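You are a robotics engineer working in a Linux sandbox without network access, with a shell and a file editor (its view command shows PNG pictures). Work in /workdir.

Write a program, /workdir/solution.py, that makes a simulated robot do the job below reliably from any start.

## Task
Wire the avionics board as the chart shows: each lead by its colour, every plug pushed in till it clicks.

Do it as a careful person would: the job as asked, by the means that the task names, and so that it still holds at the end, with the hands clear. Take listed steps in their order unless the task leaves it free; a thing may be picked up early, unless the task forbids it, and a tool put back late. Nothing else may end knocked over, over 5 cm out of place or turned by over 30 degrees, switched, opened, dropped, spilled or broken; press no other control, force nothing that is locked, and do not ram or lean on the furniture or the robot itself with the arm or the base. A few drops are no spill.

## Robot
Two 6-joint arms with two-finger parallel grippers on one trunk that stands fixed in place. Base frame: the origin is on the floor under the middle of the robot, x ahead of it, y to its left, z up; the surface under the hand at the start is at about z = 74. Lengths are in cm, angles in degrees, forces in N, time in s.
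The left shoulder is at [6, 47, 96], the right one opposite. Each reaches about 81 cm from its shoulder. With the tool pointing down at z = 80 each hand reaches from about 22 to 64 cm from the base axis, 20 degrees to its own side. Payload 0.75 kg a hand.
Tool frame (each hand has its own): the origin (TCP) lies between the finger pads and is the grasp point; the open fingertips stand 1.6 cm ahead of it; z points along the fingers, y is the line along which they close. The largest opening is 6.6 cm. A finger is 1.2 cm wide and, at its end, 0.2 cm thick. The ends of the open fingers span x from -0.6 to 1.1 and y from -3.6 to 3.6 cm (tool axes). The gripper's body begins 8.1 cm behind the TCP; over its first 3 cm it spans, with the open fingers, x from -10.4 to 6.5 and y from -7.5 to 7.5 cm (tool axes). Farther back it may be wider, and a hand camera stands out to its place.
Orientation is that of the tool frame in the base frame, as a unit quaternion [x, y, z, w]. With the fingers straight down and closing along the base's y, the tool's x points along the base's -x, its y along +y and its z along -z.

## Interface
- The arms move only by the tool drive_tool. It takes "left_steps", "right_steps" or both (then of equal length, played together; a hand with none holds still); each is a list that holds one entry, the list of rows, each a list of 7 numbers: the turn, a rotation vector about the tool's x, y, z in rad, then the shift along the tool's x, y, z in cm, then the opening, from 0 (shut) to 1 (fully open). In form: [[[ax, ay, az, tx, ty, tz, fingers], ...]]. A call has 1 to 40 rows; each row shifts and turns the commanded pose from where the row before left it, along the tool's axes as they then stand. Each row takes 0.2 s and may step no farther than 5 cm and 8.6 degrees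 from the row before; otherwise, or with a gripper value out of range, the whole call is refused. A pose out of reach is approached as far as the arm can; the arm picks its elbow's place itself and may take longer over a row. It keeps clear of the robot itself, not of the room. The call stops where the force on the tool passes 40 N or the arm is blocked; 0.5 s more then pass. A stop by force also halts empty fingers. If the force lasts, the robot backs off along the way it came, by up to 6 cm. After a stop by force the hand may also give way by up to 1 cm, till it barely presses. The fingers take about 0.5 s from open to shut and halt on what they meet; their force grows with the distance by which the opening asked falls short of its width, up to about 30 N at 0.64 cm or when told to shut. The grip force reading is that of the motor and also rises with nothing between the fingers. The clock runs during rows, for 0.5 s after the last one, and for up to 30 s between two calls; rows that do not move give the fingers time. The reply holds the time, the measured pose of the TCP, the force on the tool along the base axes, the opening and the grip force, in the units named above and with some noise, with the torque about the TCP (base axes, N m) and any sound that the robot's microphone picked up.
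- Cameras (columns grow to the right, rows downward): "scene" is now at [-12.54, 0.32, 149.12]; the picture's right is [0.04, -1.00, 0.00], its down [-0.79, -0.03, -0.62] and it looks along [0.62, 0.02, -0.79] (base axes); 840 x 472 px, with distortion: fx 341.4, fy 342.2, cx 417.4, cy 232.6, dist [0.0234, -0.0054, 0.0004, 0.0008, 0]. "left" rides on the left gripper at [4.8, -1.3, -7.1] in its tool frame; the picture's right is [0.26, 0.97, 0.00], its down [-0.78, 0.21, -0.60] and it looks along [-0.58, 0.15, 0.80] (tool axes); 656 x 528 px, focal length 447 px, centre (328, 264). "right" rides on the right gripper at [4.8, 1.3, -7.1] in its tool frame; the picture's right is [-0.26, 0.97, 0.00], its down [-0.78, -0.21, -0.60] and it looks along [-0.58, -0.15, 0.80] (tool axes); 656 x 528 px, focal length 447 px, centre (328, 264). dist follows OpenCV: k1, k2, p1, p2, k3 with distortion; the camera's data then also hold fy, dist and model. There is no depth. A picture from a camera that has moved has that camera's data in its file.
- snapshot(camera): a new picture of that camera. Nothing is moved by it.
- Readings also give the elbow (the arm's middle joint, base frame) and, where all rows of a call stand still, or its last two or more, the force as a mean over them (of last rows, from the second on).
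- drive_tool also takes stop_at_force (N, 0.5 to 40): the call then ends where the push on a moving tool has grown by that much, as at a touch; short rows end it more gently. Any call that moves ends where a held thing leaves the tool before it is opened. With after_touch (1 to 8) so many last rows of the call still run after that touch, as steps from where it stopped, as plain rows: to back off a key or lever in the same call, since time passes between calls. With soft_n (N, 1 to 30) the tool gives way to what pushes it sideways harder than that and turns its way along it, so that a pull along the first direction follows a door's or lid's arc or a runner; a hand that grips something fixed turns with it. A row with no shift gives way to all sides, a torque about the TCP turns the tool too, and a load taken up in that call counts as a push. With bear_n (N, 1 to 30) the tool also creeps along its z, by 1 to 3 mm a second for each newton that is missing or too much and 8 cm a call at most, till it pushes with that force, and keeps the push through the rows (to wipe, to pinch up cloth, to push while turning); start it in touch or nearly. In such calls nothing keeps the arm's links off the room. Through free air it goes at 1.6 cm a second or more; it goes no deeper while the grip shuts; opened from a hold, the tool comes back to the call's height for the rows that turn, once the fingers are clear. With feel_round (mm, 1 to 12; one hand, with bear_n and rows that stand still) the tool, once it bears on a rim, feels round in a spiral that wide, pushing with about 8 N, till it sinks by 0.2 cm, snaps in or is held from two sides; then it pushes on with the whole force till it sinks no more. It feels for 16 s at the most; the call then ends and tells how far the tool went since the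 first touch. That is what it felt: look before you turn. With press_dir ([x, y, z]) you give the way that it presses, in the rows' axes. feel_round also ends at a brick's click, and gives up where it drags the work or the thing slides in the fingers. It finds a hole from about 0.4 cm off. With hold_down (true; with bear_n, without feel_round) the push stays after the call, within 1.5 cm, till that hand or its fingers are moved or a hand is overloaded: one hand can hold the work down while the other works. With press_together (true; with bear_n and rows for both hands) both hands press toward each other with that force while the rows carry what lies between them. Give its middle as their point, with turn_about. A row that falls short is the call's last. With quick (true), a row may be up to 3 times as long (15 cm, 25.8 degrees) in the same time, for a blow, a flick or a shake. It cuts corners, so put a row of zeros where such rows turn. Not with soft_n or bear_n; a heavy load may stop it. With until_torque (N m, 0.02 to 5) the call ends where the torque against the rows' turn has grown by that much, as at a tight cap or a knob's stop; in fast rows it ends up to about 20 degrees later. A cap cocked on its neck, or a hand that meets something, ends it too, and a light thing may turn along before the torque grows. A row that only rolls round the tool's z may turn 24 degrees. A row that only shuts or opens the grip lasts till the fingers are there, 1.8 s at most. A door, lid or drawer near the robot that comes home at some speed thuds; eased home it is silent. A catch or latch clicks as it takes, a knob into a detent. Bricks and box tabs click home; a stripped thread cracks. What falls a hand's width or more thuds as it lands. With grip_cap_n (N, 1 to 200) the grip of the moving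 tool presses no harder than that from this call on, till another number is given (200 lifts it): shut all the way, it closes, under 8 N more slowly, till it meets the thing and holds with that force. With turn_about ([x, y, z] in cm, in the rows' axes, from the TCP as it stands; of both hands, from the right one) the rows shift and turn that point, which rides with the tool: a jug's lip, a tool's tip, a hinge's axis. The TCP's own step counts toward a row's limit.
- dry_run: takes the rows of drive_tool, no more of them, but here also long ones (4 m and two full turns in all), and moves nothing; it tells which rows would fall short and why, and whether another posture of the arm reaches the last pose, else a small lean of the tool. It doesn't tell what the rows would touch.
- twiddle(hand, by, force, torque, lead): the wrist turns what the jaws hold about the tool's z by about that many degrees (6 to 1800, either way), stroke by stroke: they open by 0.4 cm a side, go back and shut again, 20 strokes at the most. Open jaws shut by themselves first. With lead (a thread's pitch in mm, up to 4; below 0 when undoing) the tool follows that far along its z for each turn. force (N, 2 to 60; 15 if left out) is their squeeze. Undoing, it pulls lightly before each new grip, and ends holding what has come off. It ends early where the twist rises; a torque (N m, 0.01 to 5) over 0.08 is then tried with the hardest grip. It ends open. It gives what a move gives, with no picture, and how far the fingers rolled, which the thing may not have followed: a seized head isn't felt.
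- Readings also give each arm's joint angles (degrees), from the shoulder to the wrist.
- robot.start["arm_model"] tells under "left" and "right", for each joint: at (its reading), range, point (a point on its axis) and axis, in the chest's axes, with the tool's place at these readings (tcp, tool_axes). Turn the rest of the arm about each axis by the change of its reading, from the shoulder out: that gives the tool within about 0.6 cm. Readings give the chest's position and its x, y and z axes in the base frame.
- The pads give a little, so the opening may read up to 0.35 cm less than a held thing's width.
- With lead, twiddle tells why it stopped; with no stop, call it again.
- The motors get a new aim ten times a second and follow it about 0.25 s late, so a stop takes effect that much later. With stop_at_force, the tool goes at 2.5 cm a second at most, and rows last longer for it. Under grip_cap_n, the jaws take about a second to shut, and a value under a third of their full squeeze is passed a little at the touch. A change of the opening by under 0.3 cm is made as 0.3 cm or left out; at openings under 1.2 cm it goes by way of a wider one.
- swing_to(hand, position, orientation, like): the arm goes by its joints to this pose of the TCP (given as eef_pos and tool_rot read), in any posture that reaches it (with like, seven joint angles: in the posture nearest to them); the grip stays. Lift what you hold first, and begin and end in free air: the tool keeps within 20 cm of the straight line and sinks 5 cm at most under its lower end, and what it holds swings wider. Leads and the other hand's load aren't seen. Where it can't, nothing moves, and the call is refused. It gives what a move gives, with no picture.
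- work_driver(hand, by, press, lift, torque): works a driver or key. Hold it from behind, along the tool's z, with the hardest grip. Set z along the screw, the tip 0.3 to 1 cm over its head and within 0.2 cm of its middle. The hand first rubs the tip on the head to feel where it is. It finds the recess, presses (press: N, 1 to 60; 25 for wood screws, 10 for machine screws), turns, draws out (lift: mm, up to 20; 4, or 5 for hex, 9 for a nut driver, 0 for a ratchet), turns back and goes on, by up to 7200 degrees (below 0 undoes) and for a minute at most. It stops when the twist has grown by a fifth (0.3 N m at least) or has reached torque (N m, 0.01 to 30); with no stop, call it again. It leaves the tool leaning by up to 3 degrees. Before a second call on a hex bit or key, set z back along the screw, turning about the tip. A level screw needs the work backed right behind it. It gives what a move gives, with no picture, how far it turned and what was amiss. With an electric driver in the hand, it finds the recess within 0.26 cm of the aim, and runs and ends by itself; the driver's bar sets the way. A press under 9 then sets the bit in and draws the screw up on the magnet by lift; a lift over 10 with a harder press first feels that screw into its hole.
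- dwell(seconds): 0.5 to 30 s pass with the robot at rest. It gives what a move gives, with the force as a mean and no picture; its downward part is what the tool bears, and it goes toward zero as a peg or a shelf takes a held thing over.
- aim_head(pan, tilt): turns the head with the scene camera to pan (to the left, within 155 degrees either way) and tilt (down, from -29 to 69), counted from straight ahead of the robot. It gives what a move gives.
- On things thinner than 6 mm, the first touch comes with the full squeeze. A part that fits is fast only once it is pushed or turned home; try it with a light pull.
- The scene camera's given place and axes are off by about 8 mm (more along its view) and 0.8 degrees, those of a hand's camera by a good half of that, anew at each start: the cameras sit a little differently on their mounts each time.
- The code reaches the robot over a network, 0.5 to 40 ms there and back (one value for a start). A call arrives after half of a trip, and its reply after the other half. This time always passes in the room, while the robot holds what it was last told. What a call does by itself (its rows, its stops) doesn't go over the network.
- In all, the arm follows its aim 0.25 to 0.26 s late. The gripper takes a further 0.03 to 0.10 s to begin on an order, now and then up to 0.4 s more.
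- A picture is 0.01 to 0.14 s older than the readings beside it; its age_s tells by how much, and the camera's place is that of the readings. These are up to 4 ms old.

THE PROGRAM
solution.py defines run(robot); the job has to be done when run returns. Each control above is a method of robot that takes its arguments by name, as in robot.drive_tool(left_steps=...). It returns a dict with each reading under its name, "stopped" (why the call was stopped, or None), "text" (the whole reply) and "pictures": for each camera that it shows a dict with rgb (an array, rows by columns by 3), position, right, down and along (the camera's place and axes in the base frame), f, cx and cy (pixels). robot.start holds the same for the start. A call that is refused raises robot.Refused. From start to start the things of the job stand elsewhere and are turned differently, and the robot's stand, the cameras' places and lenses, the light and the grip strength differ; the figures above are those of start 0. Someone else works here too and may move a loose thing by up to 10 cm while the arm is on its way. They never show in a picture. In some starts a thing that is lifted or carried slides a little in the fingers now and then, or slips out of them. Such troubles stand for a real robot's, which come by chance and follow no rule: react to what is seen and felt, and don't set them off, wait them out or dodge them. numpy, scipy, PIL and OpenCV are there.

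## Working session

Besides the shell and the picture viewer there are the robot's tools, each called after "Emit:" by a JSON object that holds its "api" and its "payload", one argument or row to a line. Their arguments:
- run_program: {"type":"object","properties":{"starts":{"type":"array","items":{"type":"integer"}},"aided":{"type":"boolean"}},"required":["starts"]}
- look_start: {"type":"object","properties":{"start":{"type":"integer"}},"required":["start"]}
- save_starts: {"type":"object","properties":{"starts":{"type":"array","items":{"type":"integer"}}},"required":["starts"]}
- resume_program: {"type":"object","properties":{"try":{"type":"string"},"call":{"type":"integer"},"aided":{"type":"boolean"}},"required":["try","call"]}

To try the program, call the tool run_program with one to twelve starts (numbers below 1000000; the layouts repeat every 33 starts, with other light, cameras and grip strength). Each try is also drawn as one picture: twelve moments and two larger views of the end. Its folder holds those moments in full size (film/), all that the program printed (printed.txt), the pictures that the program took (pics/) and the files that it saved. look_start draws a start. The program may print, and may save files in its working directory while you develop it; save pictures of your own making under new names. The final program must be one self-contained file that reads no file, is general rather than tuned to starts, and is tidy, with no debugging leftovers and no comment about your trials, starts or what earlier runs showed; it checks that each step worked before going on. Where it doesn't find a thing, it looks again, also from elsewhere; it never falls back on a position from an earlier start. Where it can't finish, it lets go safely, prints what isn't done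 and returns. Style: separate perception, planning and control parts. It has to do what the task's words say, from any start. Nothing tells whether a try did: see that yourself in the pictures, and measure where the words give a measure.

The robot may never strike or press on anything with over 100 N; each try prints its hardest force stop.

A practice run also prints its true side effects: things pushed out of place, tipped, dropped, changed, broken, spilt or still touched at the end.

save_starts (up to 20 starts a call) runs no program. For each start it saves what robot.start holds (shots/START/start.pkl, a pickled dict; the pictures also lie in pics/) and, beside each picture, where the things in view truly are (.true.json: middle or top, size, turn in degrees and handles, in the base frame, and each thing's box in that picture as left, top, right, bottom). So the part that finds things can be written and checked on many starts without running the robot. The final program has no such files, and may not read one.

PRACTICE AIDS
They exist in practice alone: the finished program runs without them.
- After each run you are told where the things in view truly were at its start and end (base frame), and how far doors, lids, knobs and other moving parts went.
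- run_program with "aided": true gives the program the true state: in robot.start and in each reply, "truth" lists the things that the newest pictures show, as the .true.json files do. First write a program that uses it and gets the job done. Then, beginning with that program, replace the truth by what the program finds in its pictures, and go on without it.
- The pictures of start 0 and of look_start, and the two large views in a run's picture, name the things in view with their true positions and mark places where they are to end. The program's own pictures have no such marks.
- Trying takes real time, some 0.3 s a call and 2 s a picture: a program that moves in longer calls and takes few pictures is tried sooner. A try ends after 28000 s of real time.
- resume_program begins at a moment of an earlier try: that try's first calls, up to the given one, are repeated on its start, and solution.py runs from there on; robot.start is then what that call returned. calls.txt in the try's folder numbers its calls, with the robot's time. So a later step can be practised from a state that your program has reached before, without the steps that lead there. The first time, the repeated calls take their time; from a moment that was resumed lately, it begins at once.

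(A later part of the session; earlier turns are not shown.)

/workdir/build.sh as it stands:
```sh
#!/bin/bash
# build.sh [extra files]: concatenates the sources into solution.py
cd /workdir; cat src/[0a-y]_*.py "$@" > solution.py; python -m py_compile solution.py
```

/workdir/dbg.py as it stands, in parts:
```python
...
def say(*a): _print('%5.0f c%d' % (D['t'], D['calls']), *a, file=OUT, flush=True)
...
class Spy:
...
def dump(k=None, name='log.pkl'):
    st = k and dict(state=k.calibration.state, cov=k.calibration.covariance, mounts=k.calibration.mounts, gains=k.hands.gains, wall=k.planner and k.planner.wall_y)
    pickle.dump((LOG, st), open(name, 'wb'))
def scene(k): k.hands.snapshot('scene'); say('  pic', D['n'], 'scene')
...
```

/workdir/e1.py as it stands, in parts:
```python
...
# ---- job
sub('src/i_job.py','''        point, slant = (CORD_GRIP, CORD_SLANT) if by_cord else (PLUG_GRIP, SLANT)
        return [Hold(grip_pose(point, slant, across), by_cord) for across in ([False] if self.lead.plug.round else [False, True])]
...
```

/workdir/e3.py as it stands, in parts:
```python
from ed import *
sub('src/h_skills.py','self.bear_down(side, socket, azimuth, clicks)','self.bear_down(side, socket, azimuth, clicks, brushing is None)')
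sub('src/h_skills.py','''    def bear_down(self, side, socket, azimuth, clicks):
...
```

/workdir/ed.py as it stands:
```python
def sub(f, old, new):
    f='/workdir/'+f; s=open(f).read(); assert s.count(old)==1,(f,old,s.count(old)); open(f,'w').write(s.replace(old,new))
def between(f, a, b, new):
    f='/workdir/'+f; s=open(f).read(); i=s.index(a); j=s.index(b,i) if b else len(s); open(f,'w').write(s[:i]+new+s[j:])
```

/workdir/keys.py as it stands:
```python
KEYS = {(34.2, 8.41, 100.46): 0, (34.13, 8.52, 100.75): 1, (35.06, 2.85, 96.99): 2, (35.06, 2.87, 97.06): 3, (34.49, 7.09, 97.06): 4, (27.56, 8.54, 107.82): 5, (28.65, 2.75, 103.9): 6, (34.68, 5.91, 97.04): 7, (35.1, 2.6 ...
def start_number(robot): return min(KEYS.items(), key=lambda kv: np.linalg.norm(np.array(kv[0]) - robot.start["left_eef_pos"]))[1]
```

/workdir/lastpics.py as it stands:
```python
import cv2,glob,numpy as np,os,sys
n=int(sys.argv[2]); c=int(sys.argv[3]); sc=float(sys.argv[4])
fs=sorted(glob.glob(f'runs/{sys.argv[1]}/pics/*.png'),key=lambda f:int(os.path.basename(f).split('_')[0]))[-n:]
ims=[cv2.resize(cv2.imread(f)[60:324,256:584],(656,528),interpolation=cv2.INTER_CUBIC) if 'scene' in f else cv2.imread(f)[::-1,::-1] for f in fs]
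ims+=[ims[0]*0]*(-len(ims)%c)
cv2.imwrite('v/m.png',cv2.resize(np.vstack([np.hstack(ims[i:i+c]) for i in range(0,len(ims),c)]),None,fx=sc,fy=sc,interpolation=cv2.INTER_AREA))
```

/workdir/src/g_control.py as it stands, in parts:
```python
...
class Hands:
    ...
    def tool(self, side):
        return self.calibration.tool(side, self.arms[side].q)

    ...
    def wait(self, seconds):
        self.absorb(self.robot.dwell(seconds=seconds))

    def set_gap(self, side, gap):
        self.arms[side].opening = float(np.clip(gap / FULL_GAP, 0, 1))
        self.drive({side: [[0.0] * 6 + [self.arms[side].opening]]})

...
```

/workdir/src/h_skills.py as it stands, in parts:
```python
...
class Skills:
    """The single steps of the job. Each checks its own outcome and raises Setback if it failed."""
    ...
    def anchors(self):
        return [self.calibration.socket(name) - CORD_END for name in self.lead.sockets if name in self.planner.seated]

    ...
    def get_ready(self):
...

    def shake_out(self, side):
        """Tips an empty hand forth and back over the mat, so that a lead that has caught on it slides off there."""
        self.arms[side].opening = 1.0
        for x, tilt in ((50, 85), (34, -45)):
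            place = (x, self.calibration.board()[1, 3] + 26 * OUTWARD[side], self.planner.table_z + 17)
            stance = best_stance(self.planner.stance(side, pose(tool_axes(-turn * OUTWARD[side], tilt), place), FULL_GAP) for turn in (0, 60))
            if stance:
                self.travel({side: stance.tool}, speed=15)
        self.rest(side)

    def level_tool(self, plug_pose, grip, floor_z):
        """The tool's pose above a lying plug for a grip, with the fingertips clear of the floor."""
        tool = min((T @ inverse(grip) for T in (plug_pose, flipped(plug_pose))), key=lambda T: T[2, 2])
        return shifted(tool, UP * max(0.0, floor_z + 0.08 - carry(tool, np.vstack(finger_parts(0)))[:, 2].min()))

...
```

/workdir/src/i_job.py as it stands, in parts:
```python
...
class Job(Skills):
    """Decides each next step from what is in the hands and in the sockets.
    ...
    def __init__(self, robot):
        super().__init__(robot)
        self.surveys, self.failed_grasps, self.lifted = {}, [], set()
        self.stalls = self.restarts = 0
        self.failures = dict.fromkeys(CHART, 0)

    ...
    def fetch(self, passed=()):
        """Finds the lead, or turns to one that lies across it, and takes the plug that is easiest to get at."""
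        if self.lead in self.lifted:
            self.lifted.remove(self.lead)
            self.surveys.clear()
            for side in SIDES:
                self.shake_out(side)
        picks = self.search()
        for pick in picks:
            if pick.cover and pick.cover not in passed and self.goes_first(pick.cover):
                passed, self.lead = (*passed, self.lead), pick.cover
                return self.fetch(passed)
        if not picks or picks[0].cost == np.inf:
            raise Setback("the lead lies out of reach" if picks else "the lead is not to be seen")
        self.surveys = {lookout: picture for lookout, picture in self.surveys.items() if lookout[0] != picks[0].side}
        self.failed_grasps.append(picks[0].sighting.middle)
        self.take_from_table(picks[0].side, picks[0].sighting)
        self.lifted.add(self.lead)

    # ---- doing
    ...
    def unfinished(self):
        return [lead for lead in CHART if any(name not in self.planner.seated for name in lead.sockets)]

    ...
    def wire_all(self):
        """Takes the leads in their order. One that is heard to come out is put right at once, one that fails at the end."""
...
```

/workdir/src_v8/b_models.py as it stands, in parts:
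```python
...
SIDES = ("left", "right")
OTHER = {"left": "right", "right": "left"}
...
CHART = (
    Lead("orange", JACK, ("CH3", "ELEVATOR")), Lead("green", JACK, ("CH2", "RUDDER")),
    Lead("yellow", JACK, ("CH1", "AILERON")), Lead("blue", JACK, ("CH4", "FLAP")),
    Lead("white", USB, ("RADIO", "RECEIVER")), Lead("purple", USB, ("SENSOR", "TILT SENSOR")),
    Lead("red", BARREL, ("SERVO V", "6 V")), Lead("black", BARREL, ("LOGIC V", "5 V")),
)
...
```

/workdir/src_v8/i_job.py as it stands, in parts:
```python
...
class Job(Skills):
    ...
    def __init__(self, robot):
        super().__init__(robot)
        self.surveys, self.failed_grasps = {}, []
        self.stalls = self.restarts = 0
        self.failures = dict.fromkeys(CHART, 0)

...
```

Emit:
{"api": "resume_program", "payload": {
  "try": "025_start37",
  "call": 322
}}

```text
start 37: the program ran to its end; ended at 508 s after 18 calls; force stops 0; side effects: none; picture: runs/031_start37/film.png
truly, at the start (base frame, cm): yellow lead middle [46.6, 26.0, 74.3]; yellow plug middle [32.8, 24.4, 74.6], turned -89.0 degrees; yellow plug middle [60.5, 26.5, 74.6], turned -88.0 degrees; green lead middle [46.1, -29.5, 74.3]; green plug middle [32.2, -29.2, 74.6], turned -89.0 degrees; green plug middle [60.1, -28.6, 74.6], turned -89.0 degrees; orange lead middle [35.9, 38.4, 74.3]; orange plug middle [22.0, 37.7, 74.6], turned -90.0 degrees; orange plug middle [49.9, 37.9, 74.6], turned -90.0 degrees; blue lead middle [38.4, -39.1, 74.3]; blue plug middle [24.4, -38.6, 74.6], turned -90.0 degrees; blue plug middle [52.3, -38.5, 74.6], turned -90.0 degrees; white lead middle [34.2, 22.1, 74.3]; white plug middle [47.9, 22.4, 74.5], turned -86.0 degrees; red lead middle [43.4, -46.9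, 74.3]; red plug middle [30.4, -42.4, 74.6], turned -107.0 degrees
truly, at the end (base frame, cm): yellow lead middle [46.2, 4.8, 83.0]; yellow plug middle [45.3, 11.0, 78.3], turned -100.0 degrees; yellow plug middle [40.3, 0.8, 78.3], turned 121.0 degrees; green lead middle [46.5, -5.1, 81.3]; green plug middle [45.3, -9.0, 78.3], turned -80.0 degrees; green plug middle [40.3, -2.4, 78.2], turned -34.0 degrees; orange lead middle [42.9, -5.3, 79.6]; orange plug middle [40.3, -5.6, 78.3], turned 179.0 degrees; orange plug middle [45.3, 1.0, 78.3], turned 132.0 degrees; blue lead middle [46.2, -13.9, 81.9]; blue plug middle [45.3, -19.0, 78.3], turned -120.0 degrees; blue plug middle [40.3, -8.8, 78.3], turned 15.0 degrees; white lead middle [34.2, 22.0, 74.3]; white plug middle [47.9, 22.5, 74.5], turned -84.0 degrees; red lead middle [43.4, -46.9, 74.3]; red plug middle [30.4, -42.4, 74.6], turned -107.0 degrees
```

```bash
cd /workdir; cat runs/031_start37/dbg.txt | cut -c1-220 | tail -20; ls runs/031_start37/pics; python lastpics.py 031_start37 6 3 0.75
```

```text
    0 c0 (50, 22, 91) -70 85 0.495624176508923 [   9.61   33.06  113.88  112.84   69.99 -149.74]
  491 c3   pic 1 scene
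  491 c3 (50, 22, 97) -75 125 3.04040104145669 [  13.01   47.75  103.13  130.37  108.26 -153.15]
  494 c6   pic 2 scene
  494 c6 (50, 22, 91) -70 85 0.495624176508923 [   9.61   33.06  113.88  112.84   69.99 -149.74]
  498 c9   pic 3 scene
  498 c9 (48, 30, 83) -70 85 6.654993291024418 [  -2.77   44.82  115.98  104.71   79.63 -161.43]
  501 c12   pic 4 scene
  501 c12 (50, 21, 83) -70 85 4.5596466891133405 [  11.1    46.68  109.76  117.11   73.37 -159.12]
  504 c15   pic 5 scene
  504 c15 (50, 21, 95) -70 85 0.014972688242963559 [  11.1    27.06  113.77  111.93   66.84 -144.02]
  508 c18   pic 6 scene
366_scene.json
366_scene.png
369_scene.json
369_scene.png
372_scene.json
372_scene.png
375_scene.json
375_scene.png
378_scene.json
378_scene.png
381_scene.json
381_scene.png
384_scene.json
384_scene.png
```

```bash
cd /workdir; python - <<'E'
import cv2, numpy as np, glob
fs=sorted(glob.glob('runs/031_start37/pics/*_scene.png'))[-6:]
ims=[cv2.resize(cv2.imread(f)[60:360,150:550],None,fx=1.3,fy=1.3) for f in fs]
cv2.imwrite('v/m.png',np.vstack([np.hstack(ims[:3]),np.hstack(ims[3:])]))
E
```

```text
(no output)
```

View /workdir/v/m.png

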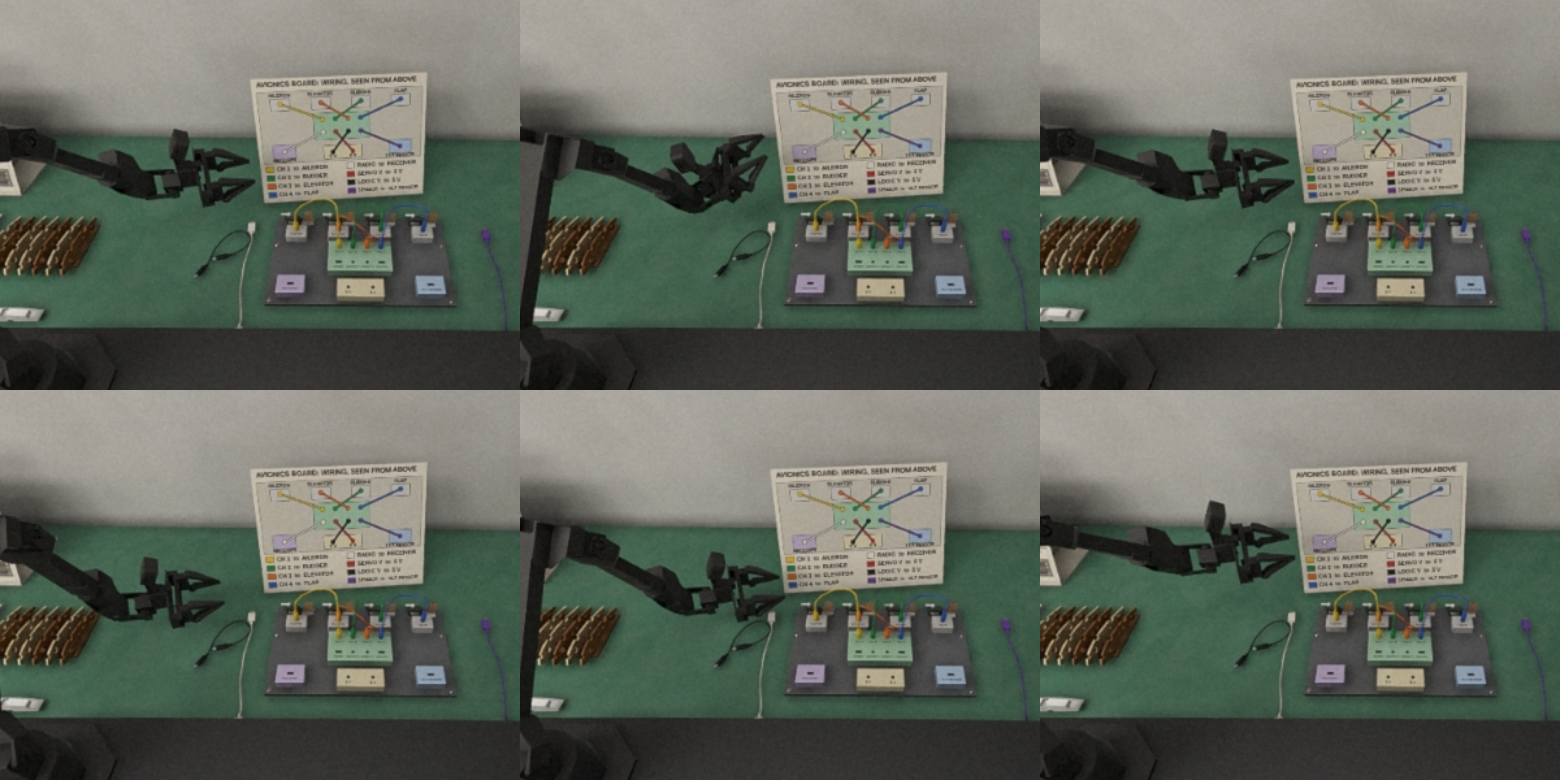

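```bash
cd /workdir; python - <<'E'
from ed import *
between('src/h_skills.py','    def shake_out(self, side):','    def level_tool(','')
sub('src/i_job.py','self.surveys, self.failed_grasps, self.lifted = {}, [], set()','self.surveys, self.failed_grasps = {}, []')
sub('src/i_job.py','''        if self.lead in self.lifted:
            self.lifted.remove(self.lead)
            self.surveys.clear()
            for side in SIDES:
                self.shake_out(side)
''','')
sub('src/i_job.py','''        self.lifted.add(self.lead)
''','')
E
grep -n "shake_out\|lifted" src/*.py dbg.py full.py; sed -n '/def survey/,/def table_grasps/p' src/h_skills.py; cat dbg.py | head -120; cat full.py
```

```text
    def survey(self, side, x, aside):
        """A picture from above of a place on the table, aside from the board's middle; None if the arm can't take one."""
        target = np.array([x, self.calibration.board()[1, 3] + OUTWARD[side] * aside, self.planner.table_z])
        stance = best_stance(
            self.planner.stance(side, self.viewing(side, target, tool_axes(turn * OUTWARD[side], tilt), 36), FULL_GAP)
            for turn in (10, -10, -30) for tilt in (-30, -20, -10, 0, 10))
        if stance is None:
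            return None
        self.arms[side].opening = 1.0
        self.travel({side: stance.tool, OTHER[side]: self.rest_pose(OTHER[side])})
        return self.hands.look(side)

    def level_tool(self, plug_pose, grip, floor_z):
        """The tool's pose above a lying plug for a grip, with the fingertips clear of the floor."""
        tool = min((T @ inverse(grip) for T in (plug_pose, flipped(plug_pose))), key=lambda T: T[2, 2])
        return shifted(tool, UP * max(0.0, floor_z + 0.08 - carry(tool, np.vstack(finger_parts(0)))[:, 2].min()))

    def table_grasps(self, side, sighting, shift=0.0, rise=0.0):

# ---- debugging hooks (development only)
import pickle, time, traceback
np.set_printoptions(precision=2, suppress=True, linewidth=200)
LOG = []; D = {'n': 0, 't': 0, 'truth': None, 'calls': 0}; OUT = open('dbg.txt', 'w')
_print = print; T0 = time.time()
def say(*a): _print('%5.0f c%d' % (D['t'], D['calls']), *a, file=OUT, flush=True)
def print(*a): say('!!', *a)
class Spy:
    def __init__(s, robot): s._r = robot; s.start = robot.start; s.Refused = robot.Refused
    def __getattr__(s, name):
        f = getattr(s._r, name)
        def call(**kw):
            if time.time() - T0 > D.get('limit', 6000): raise TimeoutError('real time is up')
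            r = f(**kw); D['calls'] += 1; D['t'] = r.get('t', D['t'])
            if name == 'snapshot':
                D['n'] += 1; D['truth'] = r.get('truth'); p = r['pictures'][kw['camera']]
                D['meta'] = {k: v for k, v in p.items() if k != 'rgb'}; D['cam'] = kw['camera']
            else:
                ex = [l for l in r['text'].split('\n') if l and not l.startswith(("stops so far", 't:', 'left_', 'right_', 'chest', 'head ', 'left joints', 'right joints'))]
                if ex: say('>>', ' | '.join(ex)[:230])
                LOG.append(('call', D['calls'], name, {k: v for k, v in r.items() if k not in ('pictures', 'truth', 'text')}))
            return r
        return call
_read = Arm.read
def read(s, reply):
    c, q0, dr = s.commanded, s.q, s.driven.copy(); _read(s, reply)
    if c is not None: LOG.append(('arm', D['calls'], s.side, dict(cmd=c, q0=q0, q=s.q, after=s.commanded, driven=dr, pressing=s.pressing, w=s.wrench, J=s.chain.jacobian(s.q)[1])))
Arm.read = read
_look = Hands.look
def look(s, side):
    p = _look(s, side); p.n = D['n']; p.truth = D['truth']; p.call = D['calls']
    LOG.append(('look', D['n'], dict(side=side, call=D['calls'], meta=D['meta'], pose=p.pose, gains=s.gains[side], mount=s.calibration.mount(side), gap=s.arms[side].gap, q=s.arms[side].q, truth=D['truth'], board=s.calibration.board(), tool=s.tool(side))))
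    return p
Hands.look = look
def true_plug(p, lead, middle):
    ts = [t for t in (p.truth or []) if t['name'] == lead.colour + ' plug']
    return min(ts, key=lambda t: np.linalg.norm(np.array(t['centre']) - middle), default=None)
_find = find_plug
def find_plug(p, lead, expected, *a):
    s = _find(p, lead, expected, *a); LOG.append(('find', p.n, lead.colour, (expected.pose, expected.covariance), s and (s.pose, s.covariance, s.mark), a))
    if s is None: say('  pic', p.n, 'NO', lead.colour, 'expected', expected.middle); return s
    c = carry(s.pose, (lead.plug.tip + CORD_END) / 2); t = true_plug(p, lead, c)
    say('  pic', p.n, 'mark %.2f' % s.mark, 'at', s.middle, 'moved', s.middle - expected.middle, 'tilt %.0f' % angle_between(s.pose[:3, 2], -UP),
        '' if lead.plug.round else 'roll %.0f' % np.degrees(twist_between(expected.pose, s.pose)[5]), *(('err', c - t['centre'], t['tilt']) if t else ()))
    return s
_lying = lying_plugs
def lying_plugs(p, lead, z):
    f = _lying(p, lead, z)
    for s in f: LOG.append(('find', p.n, lead.colour, (s.pose, s.covariance), (s.pose, s.covariance, s.mark)))
    if f: say('  pic', p.n, 'lying', *[(s.middle[:2].round(1).tolist(), round(azimuth_of(s.pose[:3, 2])), round(s.mark, 2), round(float(clutter(p, lead, s)), 2)) for s in f])
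    return f
_observe = Calibration.observe
def observe(s, side, q, p, names, spots, least):
    before = inverse(s.tool(side, q)) @ s.board(); n = _observe(s, side, q, p, names, spots, least)
    at = [*SOCKETS[names[0]], 0] if len(names) == 1 else [0, 0, 0]
    if least < 5 or n < 5: say('  pic', p.n, side, 'sockets', n, 'shift', s.tool(side, q)[:3, :3] @ (carry(inverse(s.tool(side, q)) @ s.board(), at) - carry(before, at)))
    return n
Calibration.observe = observe
_mouth = find_mouth
def find_mouth(p, plug, E):
    m = _mouth(p, plug, E); LOG.append(('mouth', p.n, E, m))
    if m is None: say('  pic', p.n, 'NO mouth')
    return m
_close = Skills.close_on
def close_on(s, side, hold):
    try: _close(s, side, hold)
    finally: say('  closed', side, s.arms[side].gap, 'grip', carry(hold.grip, CORD_GRIP if hold.by_cord else PLUG_GRIP), 'slant %.0f' % angle_between(hold.grip[:3, 2], UP), 'az %.0f' % azimuth_of(s.hands.tool(side)[:3, 2]), 'across' * bool(hold.across))
Skills.close_on = close_on
_measure = Skills.measure_hold
def measure_hold(s, side, p, *a):
    ok = _measure(s, side, p, *a); g = s.holds[side].grip; say('  hold', side, ok, carry(g, PLUG_GRIP), 'slant %.0f' % angle_between(g[:3, 2], UP), 'gap', s.arms[side].gap); return ok
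Skills.measure_hold = measure_hold
_settle = Hands.settle
def settle(s, side, tool, point, *a):
    c = D['calls']; _settle(s, side, tool, point, *a); LOG.append(('settle', D['calls'] - c, carry(s.tool(side), point) - carry(tool, point)))
    if a and a[0] < .18: say('  settled', D['calls'] - c, carry(s.tool(side), point) - carry(tool, point), 'az %.0f' % azimuth_of(tool[:3, 2]), 'q', np.degrees(s.arms[side].q).round())
Hands.settle = settle
_press = Hands.press
def press(s, side, tool, point, newtons, *a):
    def tip(): return min((carry(s.tool(side), point) - s.calibration.socket(n) for n in SOCKETS), key=np.linalg.norm)
    b = tip()
    try: _press(s, side, tool, point, newtons, *a)
    finally: say('  press', np.round(newtons), 'tip', tip(), 'F', s.arms[side].wrench[:3].round(), 'gap', s.arms[side].gap)
Hands.press = press
def trace(name):
    f = getattr(Job, name)
    def g(s, *a):
        say(name.upper(), s.lead and s.lead.colour, *[x for x in a if isinstance(x, (str, int))], *['cord' if x.by_cord else 'across' if x.across else 'plug' for x in a if isinstance(x, Hold)]); r = f(s, *a)
        if name == 'plan': say('  plan %.1f' % r.cost, r.side, r.socket, {k: 'cord' * h.by_cord + ('across' if h.across else 'plug' * (not h.by_cord)) for k, h in r.holds.items()})
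        return r
    setattr(Job, name, g)
for name in ('take_from_table', 'pass_loose_plug', 'take_hanging', 'look_over', 'release_end', 'plug_in', 'plan', 'recover', 'lay_down', 'unplug'):
    if hasattr(Job, name): trace(name)
_wire = Job.wire
def wire(s, lead):
    _wire(s, lead); say('RESULT', s.lead.colour, not s.open_sockets()); scene(s)
Job.wire = wire
def dump(k=None, name='log.pkl'):
    st = k and dict(state=k.calibration.state, cov=k.calibration.covariance, mounts=k.calibration.mounts, gains=k.hands.gains, wall=k.planner and k.planner.wall_y)
    pickle.dump((LOG, st), open(name, 'wb'))
def scene(k): k.hands.snapshot('scene'); say('  pic', D['n'], 'scene')
def overview(k):
    for side in SIDES[1:]:
        k.arms[side].opening = 1.0
        k.travel({side: k.viewing(side, k.calibration.board()[:3, 3] + 3 * UP, tool_axes(-20 * OUTWARD[side], 15), 32, 10)}); say('  pic', k.hands.look(side).n, 'overview'); k.rest(side)
_meeting = Skills.meeting
def meeting(s, holder, wanted):
    high, low = _meeting(s, holder, wanted)
    for a in s.anchors():
        say('  meet from anchor', (low[:3, 3] - a).round(), 'taker az %.0f' % azimuth_of(low[:3, 2]), 'holder az %.0f' % azimuth_of(high[:3, 2]), 'rel %.0f' % ((azimuth_of(a - low[:3, 3]) - azimuth_of(low[:3, 2]) + 180) % 360 - 180))
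    return high, low
Skills.meeting = meeting
_clear = clear_grip
def clear_grip(p, lead, s):
    r = _clear(p, lead, s)
    if r[2]: say('  clear grip', r, clutter(p, lead, s), clutter(p, lead, s, *r[:2]))
    return r
def run(robot):
    k = Job(Spy(robot)); t0 = time.time()
    try:
        k.get_ready(); say('board', k.calibration.state[:4], 'wall', k.planner.wall_y)
        k.wire_all()
        say('UNFINISHED', [l.colour for l in k.unfinished()])
    except Exception: say(traceback.format_exc())
    finally: dump(k); say('real', time.time() - t0)
```

```bash
cd /workdir; cat src/g_control.py
```

```text
# =============================================================================
# Control: the arms and the cameras
# =============================================================================

TOUCH, SNAG = 5.0, 13.0


class Setback(Exception):
    """A step didn't work out; the job takes stock and tries again."""


class Arm:
    """One arm's readings, and the lag by which friction and load keep each joint behind its command."""
    LAG_BACK = np.radians([-0.14, -1.1, -0.33, -0.25, -0.27, -0.13])
    LAG_FORTH = np.radians([0.21, 0.45, 0.33, 0.22, 0.26, 0.26])
    GIVE = np.radians(1 / np.array([6.0, 4.6, 5.5, 1.25, 2.9, 0.25]))

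    def __init__(self, side, start):
        self.side = side
        self.chain = Chain(start["arm_model"][side], pose(np.transpose(start["chest axes"]), start["chest position"]))
        self.q = self.commanded = None
        self.driven, self.pressing = np.zeros(6), False
        self.read(start)
        self.opening = 0.0 if self.gap < 2 else min(1.0, self.gap / FULL_GAP)

    def read(self, reply):
        """Takes new readings. In free air they also correct what is believed of the command, which isn't read."""
        self.reported = pose(Rotation.from_quat(reply[self.side + "_tool_rot"]).as_matrix(), reply[self.side + "_eef_pos"])
        before, self.q = self.q, self.chain.solve(self.reported, np.radians(reply[self.side + "_joint angles"])[self.chain.moving])
        self.gap = reply[self.side + "_finger_gap"]
        self.wrench = np.r_[reply[self.side + "_ft_force"], reply[self.side + "_ft_torque"]]
        if self.commanded is None:
            self.commanded, self.pressing = self.q, False
        elif not self.pressing:
            lag, moved = self.commanded - self.q, np.degrees(abs(self.q - before))
            usual = np.where(self.driven > 0, self.LAG_FORTH, self.LAG_BACK)
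            lag += abs(self.driven) * np.interp(moved, (1, 5), (0.6, 1)) * (usual - lag)
            self.commanded = self.q + np.clip(lag, self.LAG_BACK - np.radians(0.4), self.LAG_FORTH + np.radians(0.4))
        self.driven = np.zeros(6)

    def rows_through(self, commands):
        last, rows = self.chain.forward(self.commanded), []
        for command in commands:
            twist = twist_between(last, self.chain.forward(command))
            twist *= min(1.0, 4.9 / max(1e-6, np.linalg.norm(twist[:3])), 0.148 / max(1e-6, np.linalg.norm(twist[3:])))
            rows.append([*map(float, twist[3:]), *map(float, twist[:3]), self.opening])
            last = nudged(last, twist)
        self.commanded = self.chain.solve(last, commands[-1])
        return rows

    def free_rows(self, path):
        """Rows that take the joints through a path in free air, each joint led by its lag."""
        reached, lag, commands = self.q, self.commanded - self.q, []
        for q in path:
            moves = abs(q - reached) > np.radians(0.08)
            self.driven = np.where(moves, np.sign(q - reached), self.driven)
            lag = np.where(moves, np.where(q > reached, self.LAG_FORTH, self.LAG_BACK), lag)
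            reached = np.where(moves, q, reached)
            commands.append(reached + lag)
        return self.rows_through(commands)

    def pressing_rows(self, q, point, force, direction, count):
        """Rows that make a point of the tool press with a force, and with no other, as it moves on in a direction from q."""
        T, J = self.chain.jacobian(q)
        load = self.GIVE * (J.T @ np.r_[force, np.cross(T[:3, :3] @ point, force)]) / 100
        turns = np.linalg.solve(J, np.r_[unit(direction), 0, 0, 0])
        friction = np.interp(np.degrees(turns), (-0.2, 0.2), (0, 1))
        command = q + load + self.LAG_BACK + friction * (self.LAG_FORTH - self.LAG_BACK)
        self.pressing = True
        return self.rows_through(np.linspace(self.commanded, command, count + 1)[1:])

    def relaxing_rows(self, count):
        """Rows that take the push off where the tool now is."""
        return self.rows_through(np.linspace(self.commanded, self.q + (self.LAG_BACK + self.LAG_FORTH) / 2, count + 1)[1:])


class Hands:
    """Moves both hands in true coordinates and takes pictures."""

    def __init__(self, robot):
        self.robot = robot
        self.arms = {side: Arm(side, robot.start) for side in SIDES}
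        self.given_mounts = {side: inverse(arm.reported) @ Picture(robot.start["pictures"][side]).pose for side, arm in self.arms.items()}
        self.calibration = Calibration({side: arm.chain for side, arm in self.arms.items()}, self.given_mounts)
        self.gains = {side: np.ones(3) for side in SIDES}
        self.clicks = self.pops = 0

    def snapshot(self, camera):
        return self.robot.snapshot(camera=camera)["pictures"][camera]

    def look(self, side):
        """A hand camera's picture. Its given place also tells how far the arm has crept since the last readings."""
        picture, arm = Picture(self.snapshot(side), self.gains[side]), self.arms[side]
        arm.q = arm.chain.solve(picture.pose @ inverse(self.given_mounts[side]), arm.q)
        picture.pose = self.calibration.camera(side, arm.q)
        hide_fingers(picture, self.calibration.mount(side), arm.gap)
        return picture

    def tool(self, side):
        return self.calibration.tool(side, self.arms[side].q)

    def absorb(self, reply):
        for arm in self.arms.values():
            arm.read(reply)
        self.clicks += "snap" in str(reply.get("heard"))
        self.pops += "pop" in str(reply.get("heard"))
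        return reply

    def drive(self, rows):
        """Plays each hand's rows. A stop makes the measured pose the commanded one."""
        try:
            reply = self.robot.drive_tool(**{side + "_steps": [steps] for side, steps in rows.items()})
        except self.robot.Refused as refusal:
            for side in rows:
                self.arms[side].commanded = self.arms[side].q
            raise Setback(f"a move was refused: {refusal}")
        if reply["stopped"]:
            for side in rows:
                self.arms[side].commanded = None
        return self.absorb(reply)

    def wait(self, seconds):
        self.absorb(self.robot.dwell(seconds=seconds))

    def set_gap(self, side, gap):
        self.arms[side].opening = float(np.clip(gap / FULL_GAP, 0, 1))
        self.drive({side: [[0.0] * 6 + [self.arms[side].opening]]})

    def readings_for(self, side, tool):
        chain = self.arms[side].chain
        q = chain.posture(tool)
        return self.calibration.readings_for(side, tool, self.arms[side].q if q is None else q)

    def sweep(self, ends, lift=0.0, speed=20.0, smooth=False):
        """Takes the hands to these readings in one go, at a speed in cm a second."""
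        count = 1
        for side, end in ends.items():
            arm = self.arms[side]
            path = [arm.q] + arm.chain.between(arm.q, end, np.linspace(0, 1, 9)[1:], lift)
            tools = [arm.chain.forward(q) for q in path]
            twists = np.array([twist_between(a, b) for a, b in zip(tools, tools[1:])])
            pace = max(np.linalg.norm(twists[:, :3], axis=1).max() / (0.2 * speed),
                       np.degrees(np.linalg.norm(twists[:, 3:], axis=1).max()) / 7.5,
                       np.degrees(abs(np.diff(path, axis=0)).max()) / 12)
            count = max(count, int(np.ceil(8 * pace * (1.5 if smooth else 1))))
        shares = np.linspace(0, 1, count + 1)[1:]
        if smooth:
            shares = shares ** 2 * (3 - 2 * shares)
        paths = {side: self.arms[side].chain.between(self.arms[side].q, end, shares, lift) for side, end in ends.items()}
        for done in range(0, count, 40):
            reply = self.drive({side: self.arms[side].free_rows(path[done:done + 40]) for side, path in paths.items()})
            if reply["stopped"]:
                raise Setback("a move was stopped: " + reply["stopped"])

    def move(self, side, tool, **options):
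        self.sweep({side: self.readings_for(side, tool)}, **options)

    def settle(self, side, tool, point, tolerance=0.15, tries=4):
        """Corrects until a point that rides with the tool is where the pose puts it."""
        for _ in range(tries):
            if np.linalg.norm(carry(self.tool(side), point) - carry(tool, point)) < tolerance:
                break
            self.move(side, tool)

    def press(self, side, tool, point, force, slide=(0, 0, 0)):
        """Pushes down (or pulls up) at a point of the tool, with the tool at a true pose that it may have to slide to."""
        direction = 0.15 * np.sign(force[2]) * UP + slide
        reply = self.drive({side: self.arms[side].pressing_rows(self.readings_for(side, tool), point, force, direction, 3)})
        if reply["stopped"]:
            raise Setback("a push was stopped: " + reply["stopped"])

    def relax(self, side):
        arm = self.arms[side]
        if arm.pressing:
            self.drive({side: arm.relaxing_rows(3)})
            arm.pressing = False
```

```bash
cd /workdir; cat > drops.py <<'E'

# ---- development only: opens the fingers on purpose, to practise the recovery
def arm_drops(k):
    rng = np.random.default_rng(int(abs(k.robot.start['left_eef_pos'][0] * 1000 + k.robot.start['right_eef_pos'][1] * 100000)) + int(k.robot.start['pictures']['scene']['rgb'].sum()) % 1000)
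    a, b = rng.choice(8, 2, replace=False); D['drops'] = {CHART[a].colour: 'hang', CHART[b].colour: 'hoist'}; say('DROPS', D['drops'])
def drop(k, side, phase):
    if D['drops'].get(k.lead.colour) == phase and not k.anchors() and len(k.holds) == 1:
        del D['drops'][k.lead.colour]; say('DROP', phase, k.lead.colour, side, k.hands.tool(side)[:3, 3])
        k.hands.set_gap(side, 2.6); k.hands.wait(0.6); k.hands.set_gap(side, 0); k.hands.wait(1); scene(k)
_spot = Skills.spot_hanging
def spot_hanging(s, side, *a):
    drop(s, OTHER[side], 'hang'); return _spot(s, side, *a)
Skills.spot_hanging = spot_hanging
_hoist = Skills.hoist
def hoist(s, side, goal):
    _hoist(s, side, goal); drop(s, side, 'hoist')
Skills.hoist = hoist
def run(robot):
    k = Job(Spy(robot)); t0 = time.time(); arm_drops(k)
    try:
        k.get_ready(); say('board', k.calibration.state[:4], 'wall', k.planner.wall_y)
        k.wire_all()
        say('UNFINISHED', [l.colour for l in k.unfinished()])
    except Exception: say(traceback.format_exc())
    finally: dump(k); say('real', time.time() - t0)
E
cat fake.py | head -60; (timeout 500 python fake.py full.py 3 >/dev/null 2>&1 &) ; timeout 500 python fake.py full.py 20 2>&1 | tail -3; sleep 5; grep -h "RESULT\|UNFIN\|Error\|!!" fake/3.txt fake/20.txt | cut -c1-150
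```

```text
# kinematic stand-in for the robot: catches plain programming and planning errors before a real run
exec(open('dev.py').read())
N=int(sys.argv[2]); d=load(f'shots/{N}/start.pkl')
class Fake:
    start=d
    class Refused(Exception): pass
    def __init__(s): s.r={k:v for k,v in d.items() if k!='pictures'}; s.r['stopped']=None; s.r['text']=''; s.ch={h:Chain(d['arm_model'][h],pose(None,[0,0,96])) for h in SIDES}; s.M={h:inverse(read_tool(d,h))@Picture(d['pictures'][h]).pose for h in SIDES}
    def snapshot(s,camera):
        p=dict(d['pictures'][camera])
        if camera in SIDES: T=read_tool(s.r,camera)@s.M[camera]; p.update(right=T[:3,0],down=T[:3,1],along=T[:3,2],position=T[:3,3])
        return {'pictures':{camera:p}}
    def aim_head(s,**k): return s.r
    def dwell(s,**k): return s.r
    def drive_tool(s,**k):
        for h in SIDES:
            if h+'_steps' in k:
                T=read_tool(s.r,h); q=np.radians(s.r[h+'_joint angles']); m=s.ch[h].moving; assert len(k[h+'_steps'][0])<=40
                for w in k[h+'_steps'][0]: T=nudged(T,np.r_[w[3:6],w[:3]]); q[m]=s.ch[h].solve(T,q[m])
                s.r[h+'_eef_pos']=T[:3,3]; s.r[h+'_tool_rot']=Rotation.from_matrix(T[:3,:3]).as_quat(); s.r[h+'_joint angles']=np.degrees(q); s.r[h+'_finger_gap']=w[6]*6.6 or GAP[h]
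        s.r['t']+=.5+.2*len(k.get('left_steps',k.get('right_steps'))[0]); s.r['heard']='snap'
        return dict(s.r)
Arm.LAG_BACK=Arm.LAG_FORTH=np.zeros(6)
Calibration.observe=lambda *a:9
find_mouth=lambda *a:np.zeros(2)
fit_fingers=lambda p,m,g:(m,spread(.01,.01))
colour_gains=lambda *a:np.ones(3)
find_plug=lambda p,l,e,*a:Sighting(e.pose,spread(.1,2),1)
if len(sys.argv)>3: CHART=tuple(next(l for l in CHART if l.colour==c) for c in sys.argv[3].split(','))
TAG=sys.argv[4] if len(sys.argv)>4 else ''
exec(open('keys.py').read()); start_number=lambda r:N; clutter=lambda *a:0
lying_plugs=lambda p,l,z:[Sighting(pose(frame_along([-1,0,0],[0,-1,0]),(27,32 if l.colour in 'orange yellow white black' else -40,74.6)),spread(.1,2),1)]
exec(open('dbg.py').read().replace("'dbg.txt'","'fake/%d%s.txt'"%(N,TAG)).replace("pickle.dump((LOG, st), open(name, 'wb'))","pass")); GAP={}
_c=Skills.close_on
def c_(s,side,hold): GAP[side]=hold.width(s.lead.plug)-.15; _c(s,side,hold)
Skills.close_on=c_
exec(open(sys.argv[1]).read()); t=time.time(); run(Fake()); print('cpu',time.time()-t)
   90 c80 RESULT orange True
  143 c131 RESULT green True
  201 c182 RESULT yellow True
  258 c233 RESULT blue True
  318 c285 RESULT white True
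  391 c349 RESULT purple True
  447 c400 RESULT red True
  504 c450 RESULT black True
  514 c459 UNFINISHED []
  514 c459 !! cpu 65.2928581237793
   91 c79 RESULT orange True
  146 c130 RESULT green True
  204 c181 RESULT yellow True
  261 c232 RESULT blue True
  319 c283 RESULT white True
  389 c347 RESULT purple True
  445 c398 RESULT red True
  503 c449 RESULT black True
  513 c458 UNFINISHED []
  513 c458 !! cpu 62.105035066604614
```

```bash
cd /workdir; cp -r src src_v9; ./build.sh dbg.py drops.py
```

```text
(no output)
```

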